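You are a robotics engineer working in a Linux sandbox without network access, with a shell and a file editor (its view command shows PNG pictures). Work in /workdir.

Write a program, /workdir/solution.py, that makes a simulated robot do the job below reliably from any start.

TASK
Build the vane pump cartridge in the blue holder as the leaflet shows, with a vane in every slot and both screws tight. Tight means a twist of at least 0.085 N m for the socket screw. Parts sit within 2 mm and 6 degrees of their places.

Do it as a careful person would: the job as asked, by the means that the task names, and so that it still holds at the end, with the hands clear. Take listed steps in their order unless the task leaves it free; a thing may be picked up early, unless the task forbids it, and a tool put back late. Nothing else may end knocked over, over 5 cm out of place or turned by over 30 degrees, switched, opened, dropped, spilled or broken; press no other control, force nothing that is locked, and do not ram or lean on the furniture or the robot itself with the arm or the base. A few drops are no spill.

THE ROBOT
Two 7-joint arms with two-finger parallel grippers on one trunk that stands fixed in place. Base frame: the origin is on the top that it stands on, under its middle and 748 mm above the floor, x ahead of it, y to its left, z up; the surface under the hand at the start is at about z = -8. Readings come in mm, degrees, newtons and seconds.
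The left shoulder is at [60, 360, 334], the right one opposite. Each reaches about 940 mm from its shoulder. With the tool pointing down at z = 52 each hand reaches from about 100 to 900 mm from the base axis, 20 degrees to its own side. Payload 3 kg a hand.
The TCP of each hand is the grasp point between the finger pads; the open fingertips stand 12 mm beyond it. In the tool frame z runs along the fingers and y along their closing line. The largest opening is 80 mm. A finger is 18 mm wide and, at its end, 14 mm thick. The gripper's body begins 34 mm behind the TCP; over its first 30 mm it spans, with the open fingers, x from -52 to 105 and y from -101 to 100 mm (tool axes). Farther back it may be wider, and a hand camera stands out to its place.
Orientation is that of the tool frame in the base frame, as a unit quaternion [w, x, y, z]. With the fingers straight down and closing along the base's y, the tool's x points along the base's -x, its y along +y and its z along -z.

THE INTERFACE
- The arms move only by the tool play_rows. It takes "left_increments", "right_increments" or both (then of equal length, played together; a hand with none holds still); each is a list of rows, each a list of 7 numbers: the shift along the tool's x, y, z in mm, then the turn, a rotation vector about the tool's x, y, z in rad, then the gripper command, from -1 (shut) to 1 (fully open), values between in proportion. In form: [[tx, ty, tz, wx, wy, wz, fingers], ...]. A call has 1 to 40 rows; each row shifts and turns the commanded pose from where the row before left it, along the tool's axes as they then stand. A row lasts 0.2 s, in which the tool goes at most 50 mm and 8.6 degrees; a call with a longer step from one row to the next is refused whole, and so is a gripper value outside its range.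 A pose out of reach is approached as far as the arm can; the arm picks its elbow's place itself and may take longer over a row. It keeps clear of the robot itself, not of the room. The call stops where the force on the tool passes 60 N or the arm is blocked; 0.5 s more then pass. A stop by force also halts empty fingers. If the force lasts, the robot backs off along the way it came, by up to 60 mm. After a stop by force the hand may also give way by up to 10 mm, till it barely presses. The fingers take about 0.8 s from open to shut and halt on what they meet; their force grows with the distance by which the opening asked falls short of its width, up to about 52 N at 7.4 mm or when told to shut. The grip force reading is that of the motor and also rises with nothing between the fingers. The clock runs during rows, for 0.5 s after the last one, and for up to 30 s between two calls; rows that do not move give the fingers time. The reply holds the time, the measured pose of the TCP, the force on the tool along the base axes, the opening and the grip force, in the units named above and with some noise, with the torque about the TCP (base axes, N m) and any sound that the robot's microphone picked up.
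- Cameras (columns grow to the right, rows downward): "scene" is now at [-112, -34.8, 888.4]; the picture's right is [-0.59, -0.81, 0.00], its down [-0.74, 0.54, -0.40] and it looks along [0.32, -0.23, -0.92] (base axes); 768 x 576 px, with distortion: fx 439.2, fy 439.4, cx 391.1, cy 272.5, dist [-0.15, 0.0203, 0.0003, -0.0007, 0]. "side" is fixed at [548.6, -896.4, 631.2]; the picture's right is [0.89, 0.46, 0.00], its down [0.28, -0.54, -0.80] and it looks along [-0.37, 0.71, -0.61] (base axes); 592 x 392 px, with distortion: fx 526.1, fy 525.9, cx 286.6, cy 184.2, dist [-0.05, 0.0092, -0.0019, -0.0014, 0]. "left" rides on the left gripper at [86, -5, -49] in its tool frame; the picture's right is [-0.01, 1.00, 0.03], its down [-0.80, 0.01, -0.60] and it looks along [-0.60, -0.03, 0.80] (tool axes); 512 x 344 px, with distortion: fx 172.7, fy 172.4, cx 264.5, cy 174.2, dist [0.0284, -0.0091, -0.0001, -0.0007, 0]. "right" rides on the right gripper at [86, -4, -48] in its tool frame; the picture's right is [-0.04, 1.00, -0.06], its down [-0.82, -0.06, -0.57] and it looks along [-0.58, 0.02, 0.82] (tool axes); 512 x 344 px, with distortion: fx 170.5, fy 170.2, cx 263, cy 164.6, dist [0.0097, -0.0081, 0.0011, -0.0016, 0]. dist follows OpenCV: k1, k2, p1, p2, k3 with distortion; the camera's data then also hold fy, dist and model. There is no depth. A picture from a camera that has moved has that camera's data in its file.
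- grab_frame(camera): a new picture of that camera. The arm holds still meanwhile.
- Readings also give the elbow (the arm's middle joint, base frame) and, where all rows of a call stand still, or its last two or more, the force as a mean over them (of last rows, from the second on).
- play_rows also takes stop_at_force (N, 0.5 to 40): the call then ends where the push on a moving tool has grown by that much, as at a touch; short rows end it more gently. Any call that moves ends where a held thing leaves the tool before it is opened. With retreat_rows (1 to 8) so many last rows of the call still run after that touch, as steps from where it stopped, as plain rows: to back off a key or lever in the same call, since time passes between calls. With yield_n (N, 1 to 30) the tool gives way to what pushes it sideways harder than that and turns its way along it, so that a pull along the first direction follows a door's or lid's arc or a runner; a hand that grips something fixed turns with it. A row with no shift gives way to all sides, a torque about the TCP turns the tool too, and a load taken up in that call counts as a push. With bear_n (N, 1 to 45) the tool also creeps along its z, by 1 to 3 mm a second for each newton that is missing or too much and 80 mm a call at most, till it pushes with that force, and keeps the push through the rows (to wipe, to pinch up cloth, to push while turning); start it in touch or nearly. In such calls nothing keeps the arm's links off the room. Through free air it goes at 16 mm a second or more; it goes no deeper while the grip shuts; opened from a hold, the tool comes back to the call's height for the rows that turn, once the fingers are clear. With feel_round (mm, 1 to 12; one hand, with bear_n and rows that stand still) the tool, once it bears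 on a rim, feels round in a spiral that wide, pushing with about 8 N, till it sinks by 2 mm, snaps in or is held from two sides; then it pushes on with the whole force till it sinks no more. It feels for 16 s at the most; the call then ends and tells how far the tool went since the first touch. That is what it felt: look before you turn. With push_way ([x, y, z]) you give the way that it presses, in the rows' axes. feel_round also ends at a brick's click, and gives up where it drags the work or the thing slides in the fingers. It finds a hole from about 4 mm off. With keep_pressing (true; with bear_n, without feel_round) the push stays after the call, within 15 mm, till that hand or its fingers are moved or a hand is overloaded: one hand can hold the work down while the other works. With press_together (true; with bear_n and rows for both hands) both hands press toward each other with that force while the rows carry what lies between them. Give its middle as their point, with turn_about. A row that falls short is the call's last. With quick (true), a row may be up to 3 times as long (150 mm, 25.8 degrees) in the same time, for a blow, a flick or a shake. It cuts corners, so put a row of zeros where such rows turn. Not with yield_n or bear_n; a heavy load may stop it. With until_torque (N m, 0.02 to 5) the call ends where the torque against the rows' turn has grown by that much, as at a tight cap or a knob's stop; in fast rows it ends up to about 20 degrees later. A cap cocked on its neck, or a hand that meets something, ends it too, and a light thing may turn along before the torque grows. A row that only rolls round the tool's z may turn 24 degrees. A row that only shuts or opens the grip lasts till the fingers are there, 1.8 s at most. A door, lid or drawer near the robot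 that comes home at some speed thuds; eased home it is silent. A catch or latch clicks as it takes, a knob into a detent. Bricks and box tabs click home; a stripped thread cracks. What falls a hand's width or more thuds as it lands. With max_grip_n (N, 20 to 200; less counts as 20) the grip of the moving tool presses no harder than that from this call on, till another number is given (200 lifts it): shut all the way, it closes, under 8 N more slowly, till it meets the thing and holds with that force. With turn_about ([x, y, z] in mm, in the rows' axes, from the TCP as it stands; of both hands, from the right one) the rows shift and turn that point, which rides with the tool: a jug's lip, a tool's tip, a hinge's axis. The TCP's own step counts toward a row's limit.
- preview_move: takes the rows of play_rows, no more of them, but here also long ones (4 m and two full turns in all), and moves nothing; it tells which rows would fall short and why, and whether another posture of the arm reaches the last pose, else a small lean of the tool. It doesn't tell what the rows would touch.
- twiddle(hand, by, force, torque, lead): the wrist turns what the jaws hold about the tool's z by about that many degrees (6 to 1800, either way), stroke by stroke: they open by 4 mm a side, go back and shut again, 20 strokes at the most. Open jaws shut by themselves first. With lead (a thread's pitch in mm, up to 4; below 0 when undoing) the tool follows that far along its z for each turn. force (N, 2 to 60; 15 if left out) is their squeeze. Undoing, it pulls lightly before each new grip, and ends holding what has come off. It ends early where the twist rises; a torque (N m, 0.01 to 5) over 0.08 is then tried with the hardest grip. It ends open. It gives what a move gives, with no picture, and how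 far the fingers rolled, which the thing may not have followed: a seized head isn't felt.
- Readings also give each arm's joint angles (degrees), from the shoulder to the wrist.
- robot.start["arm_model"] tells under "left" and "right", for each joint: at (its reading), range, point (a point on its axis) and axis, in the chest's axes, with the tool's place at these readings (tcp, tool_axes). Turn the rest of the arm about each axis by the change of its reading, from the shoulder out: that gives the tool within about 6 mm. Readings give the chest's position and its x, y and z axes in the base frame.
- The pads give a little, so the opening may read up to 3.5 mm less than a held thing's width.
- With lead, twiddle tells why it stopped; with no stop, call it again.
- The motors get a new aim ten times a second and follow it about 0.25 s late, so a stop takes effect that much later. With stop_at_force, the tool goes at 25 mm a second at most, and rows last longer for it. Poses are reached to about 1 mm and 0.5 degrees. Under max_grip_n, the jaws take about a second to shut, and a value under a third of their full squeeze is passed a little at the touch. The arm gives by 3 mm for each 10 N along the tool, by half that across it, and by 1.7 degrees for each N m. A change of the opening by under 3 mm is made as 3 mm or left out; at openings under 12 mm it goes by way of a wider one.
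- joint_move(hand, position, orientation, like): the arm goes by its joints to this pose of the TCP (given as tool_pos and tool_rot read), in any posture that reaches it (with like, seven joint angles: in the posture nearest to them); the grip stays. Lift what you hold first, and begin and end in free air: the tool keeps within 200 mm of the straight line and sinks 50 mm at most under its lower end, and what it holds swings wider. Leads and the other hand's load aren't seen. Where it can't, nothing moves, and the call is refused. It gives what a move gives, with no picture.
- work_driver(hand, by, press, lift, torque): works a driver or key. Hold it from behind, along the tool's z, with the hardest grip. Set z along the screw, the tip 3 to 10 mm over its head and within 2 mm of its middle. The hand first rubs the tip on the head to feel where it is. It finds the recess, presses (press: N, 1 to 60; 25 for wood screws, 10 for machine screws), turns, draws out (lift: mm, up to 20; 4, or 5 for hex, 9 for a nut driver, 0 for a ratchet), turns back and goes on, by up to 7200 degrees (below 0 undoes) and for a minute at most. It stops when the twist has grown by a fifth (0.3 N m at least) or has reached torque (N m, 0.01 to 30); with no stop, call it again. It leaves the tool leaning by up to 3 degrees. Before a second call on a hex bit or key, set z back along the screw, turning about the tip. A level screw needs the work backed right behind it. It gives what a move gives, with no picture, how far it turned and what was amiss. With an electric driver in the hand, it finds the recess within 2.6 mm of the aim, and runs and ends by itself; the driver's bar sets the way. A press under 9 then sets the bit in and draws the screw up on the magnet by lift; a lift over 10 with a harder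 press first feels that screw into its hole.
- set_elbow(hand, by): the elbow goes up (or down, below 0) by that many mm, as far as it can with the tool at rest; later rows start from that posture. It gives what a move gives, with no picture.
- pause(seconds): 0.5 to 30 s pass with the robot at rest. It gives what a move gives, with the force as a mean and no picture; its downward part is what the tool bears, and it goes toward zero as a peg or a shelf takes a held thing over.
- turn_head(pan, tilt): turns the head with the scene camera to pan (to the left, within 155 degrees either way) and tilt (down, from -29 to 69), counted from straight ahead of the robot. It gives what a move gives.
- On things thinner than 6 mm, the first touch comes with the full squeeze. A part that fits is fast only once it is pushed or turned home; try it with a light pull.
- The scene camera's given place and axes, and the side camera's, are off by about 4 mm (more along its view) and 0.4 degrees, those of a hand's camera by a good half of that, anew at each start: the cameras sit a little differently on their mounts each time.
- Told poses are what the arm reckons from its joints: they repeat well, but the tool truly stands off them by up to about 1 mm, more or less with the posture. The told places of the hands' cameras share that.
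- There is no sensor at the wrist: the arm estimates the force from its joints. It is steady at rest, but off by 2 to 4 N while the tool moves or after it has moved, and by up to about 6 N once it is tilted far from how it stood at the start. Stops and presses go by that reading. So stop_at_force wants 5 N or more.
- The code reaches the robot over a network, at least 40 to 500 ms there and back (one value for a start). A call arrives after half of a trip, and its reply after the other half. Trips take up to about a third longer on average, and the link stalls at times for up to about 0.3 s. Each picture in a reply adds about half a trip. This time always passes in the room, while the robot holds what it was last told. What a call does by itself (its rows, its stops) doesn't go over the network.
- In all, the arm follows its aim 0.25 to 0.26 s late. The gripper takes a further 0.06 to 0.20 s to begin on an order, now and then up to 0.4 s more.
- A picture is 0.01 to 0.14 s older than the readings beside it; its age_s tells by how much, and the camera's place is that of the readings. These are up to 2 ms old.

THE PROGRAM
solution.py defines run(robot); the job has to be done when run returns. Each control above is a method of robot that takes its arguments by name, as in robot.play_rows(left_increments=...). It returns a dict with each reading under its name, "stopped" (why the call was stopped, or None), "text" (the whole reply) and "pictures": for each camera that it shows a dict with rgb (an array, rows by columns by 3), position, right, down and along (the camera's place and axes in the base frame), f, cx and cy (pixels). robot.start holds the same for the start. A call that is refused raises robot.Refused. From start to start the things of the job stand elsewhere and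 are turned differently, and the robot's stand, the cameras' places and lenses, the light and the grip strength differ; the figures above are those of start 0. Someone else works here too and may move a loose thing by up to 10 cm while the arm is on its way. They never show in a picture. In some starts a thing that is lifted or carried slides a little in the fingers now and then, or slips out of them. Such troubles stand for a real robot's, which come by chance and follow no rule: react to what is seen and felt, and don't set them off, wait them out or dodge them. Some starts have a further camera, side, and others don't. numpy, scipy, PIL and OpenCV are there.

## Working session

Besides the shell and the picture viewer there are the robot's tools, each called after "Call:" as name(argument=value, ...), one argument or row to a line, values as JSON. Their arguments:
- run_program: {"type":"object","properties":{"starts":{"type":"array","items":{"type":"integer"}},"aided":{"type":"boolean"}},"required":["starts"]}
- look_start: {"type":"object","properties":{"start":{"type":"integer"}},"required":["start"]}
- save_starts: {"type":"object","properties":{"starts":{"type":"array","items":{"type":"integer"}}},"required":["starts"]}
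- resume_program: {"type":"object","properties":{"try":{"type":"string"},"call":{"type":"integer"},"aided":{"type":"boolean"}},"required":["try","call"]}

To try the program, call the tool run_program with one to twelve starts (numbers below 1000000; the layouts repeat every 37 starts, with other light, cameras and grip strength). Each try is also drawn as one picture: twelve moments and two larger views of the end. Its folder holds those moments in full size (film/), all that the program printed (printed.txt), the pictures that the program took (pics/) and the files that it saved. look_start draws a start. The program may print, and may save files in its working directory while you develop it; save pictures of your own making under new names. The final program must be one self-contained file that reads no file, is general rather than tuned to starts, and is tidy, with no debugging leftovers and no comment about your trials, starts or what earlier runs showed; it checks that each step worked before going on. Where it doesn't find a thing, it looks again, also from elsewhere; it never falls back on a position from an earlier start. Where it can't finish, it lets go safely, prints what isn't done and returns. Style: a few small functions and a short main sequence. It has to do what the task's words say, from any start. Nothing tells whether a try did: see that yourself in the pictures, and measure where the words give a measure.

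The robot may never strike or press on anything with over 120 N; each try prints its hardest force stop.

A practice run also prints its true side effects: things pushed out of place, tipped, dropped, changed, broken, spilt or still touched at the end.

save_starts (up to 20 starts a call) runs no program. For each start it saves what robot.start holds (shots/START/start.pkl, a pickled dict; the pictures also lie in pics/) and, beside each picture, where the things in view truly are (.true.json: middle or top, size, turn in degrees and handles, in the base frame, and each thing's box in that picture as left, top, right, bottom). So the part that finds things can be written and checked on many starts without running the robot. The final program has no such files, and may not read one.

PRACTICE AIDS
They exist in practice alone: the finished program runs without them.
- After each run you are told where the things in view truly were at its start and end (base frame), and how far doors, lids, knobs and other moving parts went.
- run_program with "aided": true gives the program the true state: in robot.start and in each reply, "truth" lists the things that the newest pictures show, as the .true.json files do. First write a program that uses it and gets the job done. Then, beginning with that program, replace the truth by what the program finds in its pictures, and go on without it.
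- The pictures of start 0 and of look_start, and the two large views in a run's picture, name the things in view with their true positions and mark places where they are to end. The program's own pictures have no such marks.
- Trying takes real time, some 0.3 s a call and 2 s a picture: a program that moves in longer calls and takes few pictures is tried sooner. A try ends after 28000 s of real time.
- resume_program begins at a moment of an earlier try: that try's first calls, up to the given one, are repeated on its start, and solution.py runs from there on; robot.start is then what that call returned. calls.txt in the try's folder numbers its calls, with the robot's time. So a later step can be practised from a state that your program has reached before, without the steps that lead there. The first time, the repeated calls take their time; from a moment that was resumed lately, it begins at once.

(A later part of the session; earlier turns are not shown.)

```bash
cd /workdir && cat src/c_bench.py src/d_find.py
```

```text
# ---------------------------------------------------------------- the bench

def patch(width, depth, z, spacing=10):
    """Points all over a level oblong."""
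    return np.array([(x, y, z) for x in np.linspace(-width / 2, width / 2, int(width / spacing) + 2)
                     for y in np.linspace(-depth / 2, depth / 2, int(depth / spacing) + 2)])


def drum(radius, *heights):
    return np.array([(x, y, z) for z in heights for x, y in circle(radius)[::2 if radius < 40 else 4]])


SHAPES = {name: np.vstack(parts) for name, parts in {
    "holder": [patch(124, 96, 12), drum(38, 17), drum(32, 17), drum(5.5, 28, 42, 56), drum(3, 23) + [0, 29.4, 0],
               *[drum(6, 17) + [x, y, 0] for x, y in oblong(104, 76)[:4]]],
    "vane block": [patch(140, 66, 14)], "pin block": [patch(186, 50, 27)],
    "port plate": [drum(30, 0, 14), drum(20, 14)], "pressure plate": [drum(30, 0, 12), drum(12, 26)],
    "cam ring": [drum(30, 0, 24), drum(22, 24)], "rotor": [drum(18.5, 0, 24), drum(9, 24)],
    "vane": [patch(10, 3, z) for z in np.linspace(0, 23.5, 6)], "dowel": [drum(2.5, *np.linspace(0, 46, 10))],
    "screw": [drum(2.2, *range(0, 45, 5)), drum(5, 45, 51)],
    "key": [drum(2.5, *range(0, 66, 5)), *[patch(72, 17, z) for z in (67, 75, 84)]],
}.items()}

# The ways in which a part may come to lie after a fall. stand: the part's own frame in the frame of the fallen one.
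# grip: where it is held so that the other hand can take it from its top.
Fall = namedtuple("Fall", "part stand grip")
FALLS = {"flat vane": Fall("vane", frame(-11.75, 0, 1.5, 90, 0, 90), frame(-10, 0, 12)),
         "vane on edge": Fall("vane", frame(-11.75, 0, 5, 0, 90), frame(-10, 0, 12)),
         "lying dowel": Fall("dowel", frame(-23, 0, 2.5, 90, 0, 90), frame(-10, 0, 12)),
         "lying screw": Fall("screw", frame(-25.5, 0, 3, 90, 0, 87.5), frame(-8, 0, 12)),
         "lying key": Fall("key", frame(-42, 0, 2.5, 90, 0, 86), frame(2, 0, 12)),
         "upturned port plate": Fall("port plate", frame(z=14, roll=180), frame(z=19)),
         "upturned cam ring": Fall("cam ring", frame(z=24, roll=180), frame(z=22)),
         "upturned pressure plate": Fall("pressure plate", frame(z=26, roll=180), frame(z=28))}
SHAPES |= {kind: carry(fall.stand, SHAPES[fall.part]) for kind, fall in FALLS.items()}

MAST = np.vstack([drum(55, 20, 55), patch(190, 70, 95) - [25, 0, 0], patch(190, 70, 110) - [25, 0, 0],
                  *[patch(44, 44, z, 30) - [0.23 * (z - 105), 0, 0] for z in range(110, 500, 25)]])
HAND = np.vstack([patch(18, 60, 0), *[patch(106, 200, z, 30) for z in (40, 90, 140)]])
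ARM_BASE = np.vstack([patch(250, 205, 0, 30) - [22, 0, 0], drum(99, *range(20, 300, 40)), drum(125, 330)])


class Thing:
    """Something on the bench. Its seat is its pose on its parent (a thing or an arm), or on the table.

    A part too slender to stand by itself has a store: the seats of the block that it comes in. A part that is not
    square lies or is held askew, and has to be put aside before it can be put in. A pose is always level; the lean
    tells how a part truly lies in it.
    """

    def __init__(self, kind, seat, store=None):
        self.kind, self.seat, self.store, self.parent = kind, seat, store, store and store.parent
        self.square, self.lean, self.lost_at, self.misses, self.misfits = True, frame(), None, [], 0

    def lose(self):
        """Notes that the part has to be searched for round its last pose."""
        self.seat, self.parent = upright(self.pose), None
        self.lost_at = tuple(self.seat[:2, 3])

    @property
    def part(self):
        return FALLS[self.kind].part if self.kind in FALLS else self.kind

    @property
    def held(self):
        return isinstance(self.parent, Arm)

    @property
    def pose(self):
        return self.parent.pose @ self.seat if self.parent else self.seat

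    @property
    def lying(self):
        return bool(self.store) and self.kind in FALLS

    @property
    def shape(self):
        return carry(self.lean, SHAPES[self.kind])

    @property
    def points(self):
        return carry(self.pose, self.shape)


def hand_boxes(opening, other_opening, load=None):
    """Boxes round one half of a hand that moves between two openings, and round its load: lowest, highest x, y, z."""
    near, far = sorted((opening / 2, other_opening / 2))
    boxes = [[-9, near, -12, 9, far + 14, 10], [-11, near, 10, 11, far + 25, 34], [-32, -1, 34, 32, 104, 135],
             [30, -1, 42, 53, 18, 88], [-120, -1, 42, -30, 22, 105], [-48, -1, 135, 48, 48, 265]]
    if load:
        points = carry(load.seat, load.shape)
        boxes.append([*points.min(0), *points.max(0)])
    return np.array(boxes)[:, None]


def box_corners(boxes):
    return np.array([corner for box in boxes for corner in product(*box.reshape(2, 3).T)])


def clearance(pose, boxes, points):
    """The least gap between the hand and the points."""
    local = carry(inverse(pose), points)
    local[:, 1] = abs(local[:, 1])
    local = local[(local[:, 1] < 135) & (abs(local[:, 0] + 33) < 117) & (local[:, 2] > boxes[..., 2].min() - 30)]
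    return np.maximum(boxes[..., :3] - local, local - boxes[..., 3:]).max(-1).min(initial=30)


class Bench:
    """The robot and what it knows of the things before it."""

    def __init__(self, robot):
        self.robot = robot
        self.left, self.right = Arm(robot, "left"), Arm(robot, "right")
        self.bases = [ARM_BASE + arm.shoulder * [1, 1, 0] for arm in (self.left, self.right)]
        self.things, self.dead_ends = {}, []
        self.leaflet_foot, self.leaflet = None, np.zeros((0, 3))
        self.table, self.scene_error = -5.0, np.zeros(3)
        self.first_view, self.first_poses = None, {}

    def other(self, arm):
        return self.left if arm is self.right else self.right

    def obstacles(self, *without):
        things = [thing.points for thing in self.things.values() if thing not in without and not thing.lost_at]
        return np.vstack([self.leaflet, MAST, *self.bases, *things])

    def bar(self, arm, pose):
        self.dead_ends.append(((arm, arm.flipped), pose))

    def barred(self, arm, flipped, pose):
        """Whether the arm has failed to get to this very pose, or thrice to get its wrist there."""
        ends = [end for posture, end in self.dead_ends if posture == (arm, flipped)
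                and distance(pose @ WRIST, end @ WRIST) < 25]
        return len(ends) > 2 or any(length((pose - end)[:3, :3]) < 0.5 for end in ends)

    def strain(self, arm, flipped, poses, boxes, points):
        """How near the limits of reach and the obstacles these poses lie; infinite if beyond."""
        slack = min(arm.slack(pose, flipped) for pose in poses)
        if slack < -12 or any(self.barred(arm, flipped, pose) for pose in poses):
            return np.inf
        gap = min(clearance(pose, boxes, points) for pose in poses)
        return 6 * np.exp(-slack / 20) + 6 * np.exp(-gap / 4) if gap > 0 else np.inf

    def routes(self, arm, goal):
        """Paths to the goal that keep off the obstacles: over them if it can be, else by ever better detours."""
        points = np.vstack([self.obstacles(arm.load), carry(self.other(arm).pose, HAND)])
        boxes = hand_boxes(arm.width, arm.width if arm.load else arm.opening, arm.load)

        def gap(pose):
            return min(clearance(pose, boxes, points), arm.slack(pose, arm.flipped) + 25 - 6 * refused)

        start, end = (arm.bearing(pose, arm.flipped) for pose in (arm.pose, goal))
        best, least, refused, chance = None, np.inf, 0, np.random.default_rng(0)
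        for trial in range(600):
            corners = np.array([start, start, (start + end) / 2, end, end])
            corners[1:4, 2] = max(start[2], end[2]) + 20 * (trial % 8)
            if trial >= 8:
                corners = corners if least == np.inf or trial % 4 == 0 else best.copy()
                corners[1:4] += chance.normal(size=(3, 6)) * [12, 50, 35, 25, 8, 0] * (chance.random((3, 6)) < 0.35)
                corners[:, 2] = np.maximum(corners[:, 2], min(start[2], end[2]))
            path = arm.path(corners) + [goal]
            steps = np.arange(len(path))
            wanted = np.minimum(np.minimum(gap(arm.pose) + steps, gap(goal) + steps[::-1] - 1) - 2, 18 - trial / 42)
            lack = np.maximum(wanted - [gap(pose) for pose in path], 0).sum()
            if lack + len(path) < least:
                best, least = corners, lack + len(path)
            if not lack:
                yield path
                least, refused = np.inf, refused + 1

    def route(self, arm, goal, *beyond):
        """A path to the goal from which the arm can go on through further poses, if there is one."""
        return next((path for path in islice(self.routes(arm, goal), 12) if arm.reaches([*path, *beyond])), None)

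    def travel(self, arm, goal, *beyond):
        """Goes round the obstacles to a pose in free air, or notes a dead end."""
        path = self.route(arm, goal, *beyond)
        if not path:
            self.bar(arm, [goal, *beyond][-1])
            raise OutOfReach(f"the {arm.name} hand finds no way to {goal[:3, 3].round()}")
        if not arm.move(*path) or distance(goal, arm.pose) > 15:
            raise Missing(f"the {arm.name} hand was stopped on its way to {goal[:3, 3].round()}")
        shoulder, twist = np.sin(np.radians(arm.joints[1:3]))
        if abs(shoulder * twist) > 0.25 and not arm.flipped:
            arm.note(self.robot.set_elbow(hand=arm.name, by=200))
        arm.settle(goal, 4)

    def set_wrist(self, arm, flipped):
        if arm.flipped != flipped:
            self.travel(arm, arm.flip_poses()[0])
            arm.flip()

    def put_away(self, arm):
        if not arm.parked:
            self.set_wrist(arm, False)
            self.travel(arm, arm.ready)
            if arm.twisted():
                arm.unwind()
            arm.park()

    def engage(self, arm, flipped):
        """Makes this arm, in this posture, the one at work."""
        self.put_away(self.other(arm))
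        if abs(arm.joints[2]) > 60 and not arm.flipped and not arm.load:
            self.put_away(arm)
        if arm.parked:
            arm.unpark()
        self.set_wrist(arm, flipped)

    def postures(self):
        """Each arm and posture, with the cost of changing to it."""
        return [(arm, flipped, 0.8 * arm.parked + 0.8 * (arm.flipped != flipped) + 6 * flipped)
                for arm, flipped in ((self.left, False), (self.right, False), (self.right, True))]

    def look_at(self, arm, above):
        """Takes a picture from near a pose, with the camera as nearly over the TCP's place as there is room."""
        boxes = hand_boxes(arm.width, arm.width if arm.load else arm.opening, arm.load)
        points = self.obstacles(arm.load)
        ahead = upright(above)[:3, 0]
        shift = min((0, 12, 24, 35, 46),
                    key=lambda x: self.strain(arm, arm.flipped, [frame(*x * ahead) @ above], boxes, points) - x / 12)
        self.travel(arm, frame(*shift * ahead) @ above)
        return arm.look()


# ---------------------------------------------------------------- finding things

SURE = {"holder": 0.33, "vane block": 0.52, "pin block": 0.52, "port plate": 0.52, "pressure plate": 0.52,
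        "cam ring": 0.42, "rotor": 0.42}  # the score from which a thing counts as found in an overview


def overviews(bench):
    """Pictures of the table from ever more places: first by the head, then by the right hand."""
    for arm in (bench.left, bench.right):
        bench.put_away(arm)
    for pan in (0, -35, 35):
        bench.robot.turn_head(pan=pan, tilt=69)
        view = View(bench.robot.grab_frame(camera="scene")["pictures"]["scene"])
        view.camera[:3, 3] += bench.scene_error
        view.links = bench.left.links() + bench.right.links()
        bench.first_view = bench.first_view or view
        yield view
    if len(bench.leaflet):
        bench.engage(bench.right, False)
        for azimuth, roll in ((-90, 35), (-20, 35), (58, -20), (62, 65)):
            bench.travel(bench.right, bench.right.at(azimuth, 350, 340, roll))
            yield bench.right.look()


def survey(bench, names, thorough=False):
    """Finds roughly where the named things stand on the table. Looks on till it is sure of them all."""
    things, scores = bench.things, dict.fromkeys(names, 0.0)

    def allowed(grid):
        x, y, _ = np.moveaxis(carry(inverse(bench.leaflet_foot), grid), -1, 0)
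        free = (y < 0) | (abs(x) > 210 + y / 4)
        if name.endswith("block"):
            free &= length(grid - things["holder"].pose[:3, 3], axis=-1) < 420
        for other in ON_TABLE:
            if other != name and scores.get(other, 1) > SURE[other] and not things[other].lost_at:
                outside = abs(carry(inverse(things[other].pose), grid)) > abs(SHAPES[other]).max(0) + 5
                free &= outside[..., :2].any(-1)
        return free

    for view in overviews(bench):
        if not len(bench.leaflet):
            bench.leaflet_foot, bench.leaflet = find_leaflet(view, bench.table)
        for name in names * bool(len(bench.leaflet)):
            score, pose = sweep([view], name, frame(250, -60, bench.table), 460, 2, allowed=allowed)
            if score > scores[name] and (scores[name] < SURE[name] or thorough):
                scores[name] = score
                things.setdefault(name, Thing(name, pose)).seat = right_way_round([view], name, pose)
        print('survey', {name[:5]: (round(float(scores[name]), 2), *numbers(things[name].seat)[[0, 1, 3]].astype(int).tolist()) for name in names if name in things})  # DEV
        if all(scores[name] > SURE[name] for name in names) and not thorough:
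            return
    if not all(scores.values()):
        raise Trouble("the things on the table were not found")


def stock(things):
    """Adds the parts that stand in the two blocks."""
    vanes = Target(things["vane block"], turns([frame(x, y, 5, 90) for x, y in VANE_SEATS], 180), (34, 9, 0))
    pins = Target(things["pin block"], turns([frame(x, 0, 5, 90) for x in PIN_SEATS.values()], 30), (40, 22, 0))
    for i, seat in enumerate(vanes.seats[::2]):
        things[f"vane {i + 1}"] = Thing("vane", seat, vanes)
    for name, seat in zip(PIN_SEATS, pins.seats[::12]):
        things[name] = Thing(name.split()[0], seat, pins)


def find_everything(bench):
    bench.right.park()
    bench.left.park()
    if bench.right.twisted():
        bench.engage(bench.right, False)
    survey(bench, ON_TABLE)
    stock(bench.things)
    for arm in (bench.left, bench.right):
        calibrate(bench, arm)
    bench.first_poses = {name: (thing.kind, thing.pose) for name, thing in bench.things.items()}


def locate(view, name, guess, half=25, free=(0, 1, 3)):
    """Finds a thing closely, near a guess."""
    score, pose = sweep([view], name, guess, half, 1.0, 14 if name.endswith("block") else 180)
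    pose, support = fit([view], EDGES[name], pose, free, (5, 3, 2, 1.5))
    print(' locate', name, round(score, 2), round(support, 2), 'moved', numbers(inverse(guess) @ pose)[:4])  # DEV
    if support < 0.4:
        raise Missing(f"the {name} is not where it was")
    return pose if name.endswith("block") else right_way_round([view], name, pose)


def refresh(view, thing):
    """Corrects the pose of a thing that is known closely. Gives its support."""
    pose, support = fit([view], EDGES[thing.kind], thing.pose, reaches=(4, 2, 1.5))
    print(' mark', thing.kind, round(support, 2), numbers(inverse(thing.pose) @ pose)[[0, 1, 3]])  # DEV
    if support > 0.35:
        thing.seat = inverse(thing.parent.pose) @ pose if thing.parent else pose
    return support


def which_plate(view, pose):
    """Tells the two plates apart by the height of the bore's rim."""
    flat, hubbed = (match_edges(view, view.camera, outline(circle(7), DARK, z), pose, 1.5)[3].mean() for z in (13, 25))
    print(' bore', round(flat, 2), round(hubbed, 2))  # DEV
    return "port plate" if flat > hubbed else "pressure plate"


def calibrate(bench, arm):
    """Finds how a hand's camera truly sits, and the table's height, from pictures of the pads and the holder."""
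    holder, points = bench.things["holder"], bench.obstacles()
    centre = holder.pose[:3, 3].copy()
    choices = [(flipped, [frame(*centre, yaw) @ frame(x, 0, z) for x, z in ((45, 160), (20, 86), (65, 86))])
               for yaw in range(0, 360, 15) for flipped in {False, arm is bench.right}]
    flipped, poses = min(choices, key=lambda choice: 3 * choice[0] + bench.strain(arm, *choice, hand_boxes(0, 80), points))
    bench.engage(arm, flipped)
    views = []
    for pose, arm.opening in zip(poses, (0, 40, 80)):
        bench.travel(arm, pose)
        arm.set_fingers(arm.opening)
        views.append(arm.look())
    guess = sweep(views[:1], "holder", holder.pose, 35, 2.5, 14)[1]

    def sights(values):
        return [(view, view.camera @ frame(*values[4:]), *sight) for view in views for sight in
                ((EDGES["holder"], guess @ frame(*values[:4])), (pad_edges(view.width), view.hand @ PAD_FACE))]

    values, support = adjust(sights, [0.01] * 7 + [2] * 3, (14, 10, 6, 3, 1.5))
    arm.correction, views[2].camera = frame(*values[4:]), views[2].camera @ frame(*values[4:])
    holder.seat = right_way_round(views[2:], "holder", guess @ frame(*values[:4]))
    print('calib', arm.name, flipped, numbers(holder.seat)[:4], values[4:], round(support, 2))  # DEV
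    if support < 0.4:
        raise Trouble(f"the {arm.name} camera does not see the holder clearly")
    shift = holder.seat[:3, 3] - centre
    bench.table = holder.seat[2, 3]
    bench.scene_error += shift
    bench.leaflet += shift
    for thing in bench.things.values():
        if not thing.parent and thing is not holder:
            thing.seat = frame(*shift) @ thing.seat


# ---------------------------------------------------------------- finding a fallen part

Find = namedtuple("Find", "rating kind parent seat")


def look_round(bench, centre, height):
    """Pictures of a place from up to four sides. Corrects the poses of the known things in them."""
    def room(pose):
        eye = pose @ arm.mount
        return min([110] + [distance(eye, other @ arm.mount) for other in chosen]) - 0.7 * length(eye[:2, 3] - centre)

    points, boxes = bench.obstacles(), hand_boxes(80, 80)
    stands = [frame(*centre, bench.table, yaw) @ frame(x, y, height + z) for yaw in range(0, 360, 30)
              for x, y, z in ((30, 0, 0), (5, 0, 0), (5, 0, 60), (-50, 0, 0), (10, 70, 0), (10, -70, 0))]
    choices = [(arm, flipped, change, [pose for pose in stands if bench.strain(arm, flipped, [pose], boxes, points) < 3])
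               for arm, flipped, change in bench.postures()]
    arm, flipped, _, stands = max(choices, key=lambda choice: len(choice[3]) - 8 * choice[2])
    bench.engage(arm, flipped)
    arm.opening, chosen, views = 80, [], []
    for _ in stands[:4]:
        chosen.append(max(stands, key=room))
    for pose in sorted(chosen, key=lambda pose: arm.bearing(pose, flipped)[3]):
        with suppress(OutOfReach):
            bench.travel(arm, pose)
            views.append(arm.look())
    for thing in bench.things.values():
        if views and not thing.parent and not thing.lost_at and length(thing.seat[:2, 3] - centre) < 280:
            score, pose = sweep(views, thing.kind, thing.seat, 25, 1.5, 180 if thing.kind in HANDLING else 14)
            if score > 0.35:
                thing.seat = fit(views, EDGES[thing.kind], pose)[0]
    return views


def blank_known(bench, views, level, rise):
    """Blanks out the robot, the leaflet and whatever else is known to rise so far above a level."""
    tops = [thing.points[thing.points[:, 2] > level + rise] for thing in bench.things.values() if not thing.lost_at]
    tops += [points[points[:, 2] < top] for points in (MAST, *bench.bases) for top in (58, 120)]
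    bodies = [np.vstack([top, top * [1, 1, 0] + [0, 0, level]]) for top in tops]
    bodies.append(bench.leaflet[bench.leaflet[:, 2] < 110])
    finger = box_corners(hand_boxes(80, 80)[:2])
    for view in views:
        view.blank_out([*bodies, carry(view.hand, finger), carry(view.hand, finger * [1, -1, 1])])


def spot(bench, views, kinds, centre, half):
    """The likely places of a fallen part, on the table and on top of other things, the best first."""
    def allowed(grid):
        fresh = np.all([length(grid[..., :2] - hit[:2, 3], axis=-1) > 20 for hit in hits], axis=0)
        return fresh & (level == bench.table or tops.query(grid[..., :2], distance_upper_bound=21)[0] < 20)

    points, finds = bench.obstacles(), []
    for level in bench.table + np.array([0, 13, 27, 51, 62] if len(views) > 1 else []):
        tops = spatial.KDTree(points[abs(points[:, 2] - level) < 5.5, :2])
        for kind in kinds:
            blank_known(bench, views, level, 6 if "vane" in kind else np.median(EDGES[kind][:, 5]) + 2)
            hits = []
            for _ in range(2):
                score, pose = sweep(views, kind, frame(*centre, level), half, 1.25, allowed=allowed)
                if score < 0.15:
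                    break
                hits.append(pose)
                pose = fit(views, EDGES[kind], pose, range(5 if kind.startswith("lying") else 6), (6, 4, 2, 1.5))[0]
                rating = score + evidence(views, EDGES[kind], pose) - 1.2 * (1 - pose[2, 2])
                finds.append(Find(rating, kind, None, right_way_round(views, kind, pose)))
    if kinds[0] in ROUNDS and len(views) > 1 and all(find.rating < 0.9 for find in finds):
        blank_known(bench, views, bench.table, 20)
        score, pose = find_wheel(views, kinds[0], [*centre, bench.table], half)
        finds.append(Find(2.5 * (score - 0.3), kinds[0], None, pose))
    known = [thing.pose for thing in bench.things.values() if not thing.lost_at]
    finds = [find for find in finds if all(distance(find.seat, pose) > 12 for pose in known)]
    finds.sort(key=lambda find: -find.rating)
    print(' spot', *[(round(float(f.rating), 2), f.kind, *(numbers(f.seat) - [0, 0, bench.table, 0, 0, 0]).round().astype(int).tolist()) for f in finds[:3]])  # DEV
    return finds


def news(bench):
    """Compares the table with how it looked at first. Gives a function that tells how new it looks at points."""
    first, view = bench.first_view, next(overviews(bench))
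    bodies = view.links + first.links
    for name, (kind, pose) in bench.first_poses.items():
        thing = bench.things[name]
        if thing.lost_at or distance(pose, thing.pose) > 10:
            bodies += [carry(pose, SHAPES[kind]), thing.points][:1 if thing.lost_at else 2]
    view.blank_out(bodies)
    far = carry(view.camera, 1e6 * np.c_[oblong(0.8, 0.8)[:4], np.ones(4)])
    head_turn = cv2.getPerspectiveTransform(*np.float32([first.project(far), view.project(far)]))
    before = cv2.warpPerspective(first.layers[0], head_turn, view.mask.shape[::-1])
    change = ndimage.gaussian_filter(np.log((view.layers[0] + 0.15) / (before + 0.15)), 1)
    specks = abs(change - ndimage.median_filter(change, 17)) * ndimage.minimum_filter(view.mask, 3)
    return lambda points: sample(ndimage.maximum_filter(specks, 3), view.project(points))


def leads(bench, thing, kinds, newness):
    """Where a fallen part may lie: where the table looks new, then what a hand's camera sees in a wider round."""
    grid = np.moveaxis(np.mgrid[-500:500:2, -500:500:2, :1], 0, -1)[:, :, 0] + [*thing.lost_at, bench.table + 4]
    scores = ndimage.gaussian_filter(newness(grid), 1) / (1 + length(grid[..., :2] - thing.lost_at, axis=-1) / 150)
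    peaks = (scores == ndimage.maximum_filter(scores, 25)) & (newness(grid) > 0.12)
    print(' leads', *[(*place[:2].astype(int).tolist(), round(float(newness(place[None])[0]), 2)) for place in grid[peaks][np.argsort(-scores[peaks])[:5]]])  # DEV
    yield from grid[peaks][np.argsort(-scores[peaks])[:4], :2]
    for centre in np.vstack([[0, 0], polar(200, np.arange(0, 360, 60))]) + thing.lost_at:
        hints = spot(bench, look_round(bench, centre, 115), kinds, centre, 180)
        yield from (hint.seat[:2, 3] for hint in hints[:3] if hint.rating > 0.7)


def likely_seats(bench, thing, target):
    """The seats into which a slender part may have fallen. It hardly shows there, so they are rated by nearness."""
    def finds(target, reach, proud):
        return [Find(1.2 - length(seat_pose(target, seat)[:2, 3] - thing.lost_at) / reach, thing.part, target.parent,
                     raised(seat, proud)) for seat in free_seats(bench, thing, target)]

    if not thing.store:
        return []
    return finds(thing.store, 80, 0) + (finds(target, 30, 0 if thing.part == "vane" else 9) if target else [])


def search(bench, thing, finds):
    """Looks closely at one likely place of a fallen part after the other. Gives the best find."""
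    def trust(find):
        pose = seat_pose(find, find.seat)
        new = np.percentile(newness(carry(pose, SHAPES[find.kind])), 70)
        return find.rating + min(0.8, 2 * new) - 0.25 * sum(distance(pose, miss) < 25 for miss in thing.misses)

    kinds = [kind for kind in EDGES if kind == thing.part or kind in FALLS and FALLS[kind].part == thing.part]
    newness, checked = news(bench), []
    for place in leads(bench, thing, kinds, newness):
        if all(length(place - other) > 20 for other in checked):
            checked.append(place)
            finds += spot(bench, look_round(bench, place, 85), kinds, place, 15 + abs(EDGES[kinds[-1]][:, 0]).max())
            if max(map(trust, finds), default=0) > max(1.05, 1.35 - 0.05 * len(checked)):
                break
    if max(map(trust, finds), default=0) < 0.8:
        raise Trouble(f"the {thing.part} has fallen and is not found")
    print(' trust', round(max(map(trust, finds)), 2))  # DEV
    return max(finds, key=trust)


def find_fallen(bench, thing, target=None):
    """Finds where and how a fallen part lies. It is no longer lost if it stands on the table or in a seat."""
    _, thing.kind, thing.parent, found = search(bench, thing, likely_seats(bench, thing, target))
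    level = found[2, 2] > np.cos(np.radians(9))
    heights = carry(found, SHAPES[thing.kind])[:, 2]
    foot = heights.mean() - SHAPES[thing.kind][:, 2].mean() if level else heights.min()
    on_table = not thing.parent and foot < bench.table + 4
    middle = carry(found, [0, 0, SHAPES[thing.kind][:, 2].max() / 2])
    thing.seat = frame(*middle[:2], bench.table if on_table else foot, numbers(found)[3])
    thing.lean = frame() if level else inverse(thing.seat) @ found
    thing.square = level and (thing.kind in FALLS or on_table or bool(thing.parent))
    if thing.square and thing.kind not in FALLS:
        thing.lost_at = None
    fallen(bench, thing)  # DEV
```

```bash
cd /workdir && sed -n 1,330p src/e_job.py
```

```text
# ---------------------------------------------------------------- moving parts

# How a part is held. height: the TCP over its foot; turn: the step between the hand's possible turns on it.
Handling = namedtuple("Handling", "height turn")
HANDLING = {"port plate": Handling(19, 15), "dowel": Handling(42, 15), "rotor": Handling(20, 15),
            "cam ring": Handling(18, 15), "vane": Handling(25, 180), "pressure plate": Handling(15, 15),
            "screw": Handling(48, 15), "key": Handling(76, 180)}
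PRESS_FIT = "dowel", "port plate"

# Where a part goes: one of the seats on a parent. Heights over the seat: where it is clear of everything, where it
# meets a rim (any number of these), and where it is let go. An arm that is unfit must not bring it there.
Target = namedtuple("Target", "parent seats heights unfit", defaults=[()])
Move = namedtuple("Move", "cost arm flipped grip seat", defaults=[None] * 4)


def turns(seats, step):
    return [seat @ frame(yaw=yaw) for seat in seats for yaw in range(0, 360, step)]


def seat_pose(target, seat):
    return target.parent.pose @ seat if target.parent else seat


def over_seat(target, seat, grip, stage=0):
    """The pose of a hand that holds a part at one of the heights over a seat."""
    return raised(seat_pose(target, seat) @ grip, target.heights[stage])


def free_seats(bench, thing, target):
    taken = [other.seat for other in bench.things.values()
             if thing.store and other.store and other is not thing and other.parent is target.parent]
    return [seat for seat in target.seats if all(distance(seat, other) > 3 for other in taken)]


def between_pads(shape, grip):
    """The points of a part that lie between the pads, in the hand's frame."""
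    points = carry(inverse(grip), shape)
    return points[(abs(points[:, 0]) < 11) & (points[:, 2] > -15)]


def grip_width(shape, grip):
    return np.ptp(between_pads(shape, grip)[:, 1])


def square_grips(kind):
    """The grips by which a part is put in or, if it has fallen over, handed over."""
    if kind in HANDLING:
        return turns([frame(z=HANDLING[kind].height)], HANDLING[kind].turn)
    return [turn @ FALLS[kind].grip for turn in turns([frame()], 15 if "upturned" in kind else PERIODS[kind])]


def laid_flat(thing):
    """The turn that lays a leaning round part down, at least so far that it settles on its face."""
    turn = frame()
    if thing.part in ROUNDS:
        turn[:3, :3] = Rotation.from_rotvec(np.cross(thing.lean[:3, 2], [0, 0, 1])).as_matrix()
        turn[2, 3] = -carry(turn, thing.shape)[:, 2].min()
    return turn


def leaning_grips(thing):
    """Grips on a round part's rim that close level and keep the hand off the table, also once it is laid flat."""
    shape, hand, flat = SHAPES[thing.kind], box_corners(hand_boxes(60, 60)), laid_flat(thing)
    top, width = shape[shape[:, 0] > 15, 2].max(), ROUNDS[thing.part][1]
    grips = [thing.lean @ frame(0, 0, top - depth + abs(pitch) / 40, yaw, pitch) @ frame(z=4.5)
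             for yaw, pitch, depth in product(range(0, 360, 10), range(-90, 91, 5), (0, width / 3))]
    return [grip for grip in grips if abs(grip[2, 1]) < 0.15
            and all(pose[2, 2] > 0.63 and carry(pose, hand)[:, 2].min() > 0.5 for pose in (grip, flat @ grip))]


def low_grips(thing):
    """Grips on a lying part, across it or along it, ever more askew, off its middle and leaning."""
    shape, chance = thing.shape, np.random.default_rng(0)
    for trial in range(1500):
        skew, along, pitch = chance.uniform(-1, 1, 3) * min(1, trial // 4 / 60)
        turn = frame(yaw=90 * trial + 20 * skew)
        span = carry(inverse(turn), shape)[:, 0]
        spot = turn @ frame((min(span) + max(span) + along * (np.ptp(span) + 12)) / 2)
        _, y, z = between_pads(shape, spot).T
        grip = spot @ frame(0, (min(y) + max(y)) / 2, min(z) + 6 * pitch ** 2, 0, 40 * pitch * abs(pitch)) @ frame(z=12)
        x, y, z = between_pads(shape, grip).T
        caught = y[(abs(x) < 5.5) & (z > -10.4)]
        if len(caught) and np.ptp(y) < min(66, np.ptp(caught) + 2.5):
            yield grip


def any_grips(thing):
    """The grips that do for putting a part aside."""
    return list(low_grips(thing)) if thing.lying else square_grips(thing.kind) if thing.store else leaning_grips(thing)


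def awkwardness(thing, grip):
    """The cost of a grip that lies off the part's middle, is shallow, leans, or closes askew on a lying part."""
    lean, skew = abs(1 - grip[2, 2]), 1 - abs(grip[:, 1] @ thing.lean[:, :2]).max()
    usual = HANDLING[thing.kind].height if thing.kind in HANDLING else FALLS[thing.kind].grip[2, 3]
    off = length(grip[:2, 3] - thing.shape.mean(0)[:2]) + max(0, (inverse(thing.lean) @ grip)[2, 3] - usual)
    return off / 6 + (30 * lean ** 0.5 + 15 * skew if thing.lying else 4 * lean)


def approach(thing, pose, grip):
    """Where the hand stands over a part, and where it grasps it."""
    return [pose @ grip @ frame(z=thing.shape[:, 2].max() + 32 - grip[2, 3]), pose @ grip]


def cheapest(moves):
    return min(moves, key=lambda move: move.cost, default=Move(np.inf))


class Planner:
    """Weighs the ways to pick up a thing and to put it down. A way that is barred costs infinitely much."""

    def __init__(self, bench, thing, *ignored):
        self.bench, self.thing, self.points, self.known = bench, thing, bench.obstacles(thing, *ignored), {}

    def cost(self, move, poses):
        """The cost of standing at these poses, the lowest last, and of looking at the work from over it."""
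        width = round(grip_width(self.thing.shape, move.grip))
        key = move.arm, move.flipped, width, (poses[-1].round(2) + 0.0).tobytes()
            floor = poses[-1][2, 3] - 9.5 if self.thing.lying else -np.inf  # the fingers may touch what it lies on
            room = hand_boxes(width, width + ROOM), self.points[self.points[:, 2] > floor]
            self.known[key] = self.bench.strain(move.arm, move.flipped, poses, *room)
            if self.known[key] < np.inf:
                self.known[key] += min(3, self.bench.strain(move.arm, move.flipped, [poses[0] @ frame(46)], *room))

    def put_down(self, move, target):
        """Completes a move with the free seat that is reached most easily."""
        def cost(seat):
            return move.cost + self.cost(move, [over_seat(target, seat, move.grip, stage) for stage in (0, -1)])

        return cheapest(move._replace(seat=seat, cost=cost(seat)) for seat in free_seats(self.bench, self.thing, target))

    def transfer(self, start, target, grips=None):
        picks = [Move(change + awkwardness(self.thing, grip), arm, flipped, grip)
                 for grip in grips or square_grips(self.thing.kind)
                 for arm, flipped, change in self.bench.postures() if arm not in target.unfit]
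        picks = [move._replace(cost=move.cost + self.cost(move, approach(self.thing, start, move.grip)))
                 for move in picks]
        best = Move(np.inf)
        for move in sorted(picks, key=lambda move: move.cost):
            if move.cost < best.cost - 0.5:
                best = cheapest([best, self.put_down(move, target)])
        return best


def free_spots(bench, thing):
    """Places on the table with room round them: near the holder, near the thing, and before either arm."""
    points = bench.obstacles(thing)
    spots = [frame(x, y, bench.table) for x in range(170, 471, 25) for y in range(-400, 201, 25)]
    rooms = [min(60, *length(points[:, :2] - spot[:2, 3], axis=1) - np.clip(points[:, 2] - bench.table, 0, 70))
             for spot in spots]
    best = {i for near in (bench.things["holder"].pose, thing.pose, frame(300, 50), frame(260, -330))
            for i in np.argsort([0.1 * distance(spot, near) - room for spot, room in zip(spots, rooms)])[:2]}
    return Target(None, turns([spots[i] for i in best], 45), (25, 0))


def stopovers(bench, thing, target):
    """The places to put a thing aside from which it is brought to the target most easily."""
    planner = Planner(bench, Thing(thing.kind, thing.seat, thing.store), thing)
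    store = thing.kind in HANDLING and thing.store or free_spots(bench, thing)
    costs = [planner.transfer(seat_pose(store, seat), target).cost for seat in store.seats]
    return store._replace(seats=[seat for seat, cost in zip(store.seats, costs) if cost <= min(costs) + 4])


def fetch(bench, thing, target, grips=None, lift=True):
    """Picks up a thing, if a hand can bring it to the target. It first looks, till plan and picture agree."""
    for _ in range(25):
        move = Planner(bench, thing).transfer(thing.pose, target, grips)
        print('plan', thing.kind, round(float(move.cost), 1), move.cost < np.inf and (move.arm.name, move.flipped, numbers(move.grip)[[0, 1, 3, 4]].round().tolist()))  # DEV
        if move.cost == np.inf:
            return False
        bench.engage(move.arm, move.flipped)
        move.arm.opening = grip_width(thing.shape, move.grip) + ROOM
        with suppress(OutOfReach):
            if thing.lost_at or stands_as_known(bench, thing, move):
                above, grasp = approach(thing, thing.pose, move.grip)
                bench.travel(move.arm, above, grasp)
                if not grips or bench.route(move.arm, over_seat(target, move.seat, move.grip)):
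                    pick(bench, move.arm, thing, move.grip, lift)
                    return True
                bench.bar(move.arm, grasp)
    raise Missing(f"the {thing.kind} cannot be picked up")


def stands_as_known(bench, thing, move):
    before, root = thing.pose, thing.parent or thing
    view = bench.look_at(move.arm, approach(thing, before, move.grip)[0])
    aim(bench, view, root)
    if thing.kind == "port plate" != which_plate(view, thing.pose):
        other = bench.things["pressure plate"]
        thing.seat, other.seat = other.seat, thing.seat
    return distance(before, thing.pose) < 6 and abs(numbers(inverse(before) @ thing.pose)[3]) < 6


def pick(bench, arm, thing, grip, lift):
    """Grasps a part. Beside a lying one, the fingertips first go down till they touch."""
    above, grasp = approach(thing, thing.pose, grip)
    near = above @ frame(z=-14)
    arm.move(near, near, near)
    arm.settle(near, 1.0)
    try:
        if not arm.touch(raised(grasp, -8 * thing.lying), 10) and not thing.lying:
            arm.settle(grasp, 0.8)
        elif rise(arm.pose, grasp) > (2.5 if thing.store else 5):
            raise Missing(f"the fingers met something on their way to the {thing.kind}")
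        elif thing.lying:
            thing.seat = raised(thing.seat, rise(arm.pose, grasp))
        arm.grasp(thing, grip_width(thing.shape, grip))
    except Missing:
        thing.misses.append(thing.pose)
        if thing.lost_at:
            bench.bar(arm, grasp)
        elif len(thing.misses) > 1:
            thing.lose()
        raise
    print(' held', arm.width, numbers(inverse(grip) @ inverse(thing.seat))[:4])  # DEV
    if lift:
        arm.move(raised(above, 4), step=12)


def meetings(bench, giver, grips):
    """Pairs of poses at which both hands can hold a part, the lowest first. The grips are in the giver's frame."""
    points, boxes, pitch = bench.obstacles(giver.load), hand_boxes(0, 80), 40 * grips[0][2, 2] - 45
    for z, y, x in product((110, 220, 330), (0, -70, 60, -140), (430, 370)):
        give = frame(x, y, bench.table + z - 1.6 * pitch, 90 * giver.side, pitch)
        get = max((give @ grip for grip in grips), key=lambda pose: 2 * pose[0, 0] + pose[2, 0])
        if all(clearance(pose @ frame(z=back), boxes, points) > 25 for pose in (give, get) for back in (0, 90)):
            yield give, get


def hand_over(bench, thing):
    """Rights a part that has fallen over: the other hand takes it from its top, with the fingers crosswise."""
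    giver, taker, fall = thing.parent, bench.other(thing.parent), FALLS[thing.kind]
    part = thing.seat @ fall.stand
    if part[0, 2] < -0.5:
        part = thing.seat @ frame(yaw=180) @ fall.stand
    grips = [part @ grip @ frame(z=1.5) for grip in square_grips(fall.part)]
    for give, get in meetings(bench, giver, sorted(grips, key=lambda grip: abs(grip[1, 1]))[:2]):
        print(' meet', numbers(give).round(), numbers(get).round())  # DEV
        with suppress(OutOfReach):
            bench.travel(giver, give)
            taker.parked = False
            bench.travel(taker, get @ frame(z=90), get)
            break
    else:
        raise Trouble("the hands find no place to meet")
    get, thing.square = giver.pose @ inverse(give) @ get, False
    width = grip_width(SHAPES[fall.part], square_grips(fall.part)[0])
    taker.opening = width + ROOM
    taker.move(*[get @ frame(z=30)] * 3, step=15)
    taker.settle(get @ frame(z=30), 0.8)
    try:
        if taker.touch(get, 10):
            raise Trouble(f"the {taker.name} hand met something as it reached for the {fall.part}")
        taker.settle(get, 0.5)
        taker.grasp(thing, width)
        thing.kind, thing.seat, thing.square = fall.part, upright(inverse(taker.pose) @ giver.pose @ part), True
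        print(' taken', taker.width, numbers(inverse(taker.pose) @ giver.pose @ part))  # DEV
        thing.seat[1, 3] = 0
        giver.release()
        giver.move(giver.pose @ frame(z=50), step=12)
    finally:
        taker.move(taker.pose @ frame(z=60), step=12)
    bench.put_away(giver)


def hover(arm, pose):
    """Brings the load's foot right over its hole, down to a pose or to where it touches."""
    if rise(arm.pose, pose) > 3:
        arm.touch(pose)
    arm.settle(raised(pose, max(0, rise(arm.pose, pose))), 0.3, -arm.load.seat[2, 3])


def lower(arm, home, heights):
    """Lowers the load past each rim, feeling for the way in where it catches. Tells whether it got past them all."""
    for rim, floor in zip(heights[1:-1], [*np.add(heights[2:-1], 4), heights[-1]]):
        hover(arm, raised(home, rim + 2))
        goal = raised(home, floor - 2)
        for force, radius in ((8, 3), (14, 5)):
            if arm.touch(goal, force) and rise(arm.pose, home) > rim - 1.5:
                arm.move(*[arm.pose] * 6, bear_n=10, feel_round=radius)
            print(' down', rim, numbers(inverse(home) @ arm.pose)[:4])  # DEV
            if rise(arm.pose, home) < floor + 1.5:
                break
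            goal = at_height(arm.pose, goal[2, 3])
        if rise(arm.pose, home) > max(rim - 3, floor + 1.5):
            return False
    return rise(arm.pose, home) < heights[-1] + 8


def best_seat(bench, thing, target):
    """The seat for a thing that is held, if its hand gets to one."""
    move = Planner(bench, thing).put_down(Move(0, thing.parent, thing.parent.flipped, inverse(thing.seat)), target)
    return move.seat if move.cost < np.inf else None


def mid_air(bench, thing, target):
    """Where a part that has fallen over goes first. The other hand has to be able to bring it on from there."""
    part = Thing(thing.part, thing.seat, thing.store)
    planner, grip = Planner(bench, part, thing), square_grips(part.kind)[0]
    unfit = [bench.other(arm) for arm in (bench.left, bench.right) if thing.store
             and all(planner.put_down(Move(0, arm, False, grip), goal).cost > 30 for goal in (target, thing.store))]
    return Target(None, turns([frame(300, -100, 300)], 45), (0,), unfit)


def take(bench, thing, target):
    """Gets a part upright into a hand that can bring it to the target, if need be by way of a stopover."""
    for _ in range(6):
        if thing.lost_at:
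            find_fallen(bench, thing)
        goal = mid_air(bench, thing, target) if thing.kind in FALLS else target
        if thing.square and (best_seat(bench, thing, goal) is not None if thing.held else fetch(bench, thing, goal)):
            if goal is target:
                return thing.parent
            hand_over(bench, thing)
        else:
            put_aside(bench, thing, stopovers(bench, thing, goal))
    raise Trouble(f"no hand gets a good hold of the {thing.kind}")


def put_aside(bench, thing, target):
    target = target._replace(seats=[seat @ laid_flat(thing) for seat in target.seats])
    if not thing.held and not fetch(bench, thing, target, any_grips(thing)):
        raise Missing(f"no hand can take the {thing.kind}")
    thing.square = False
    place(bench, thing, target)
```

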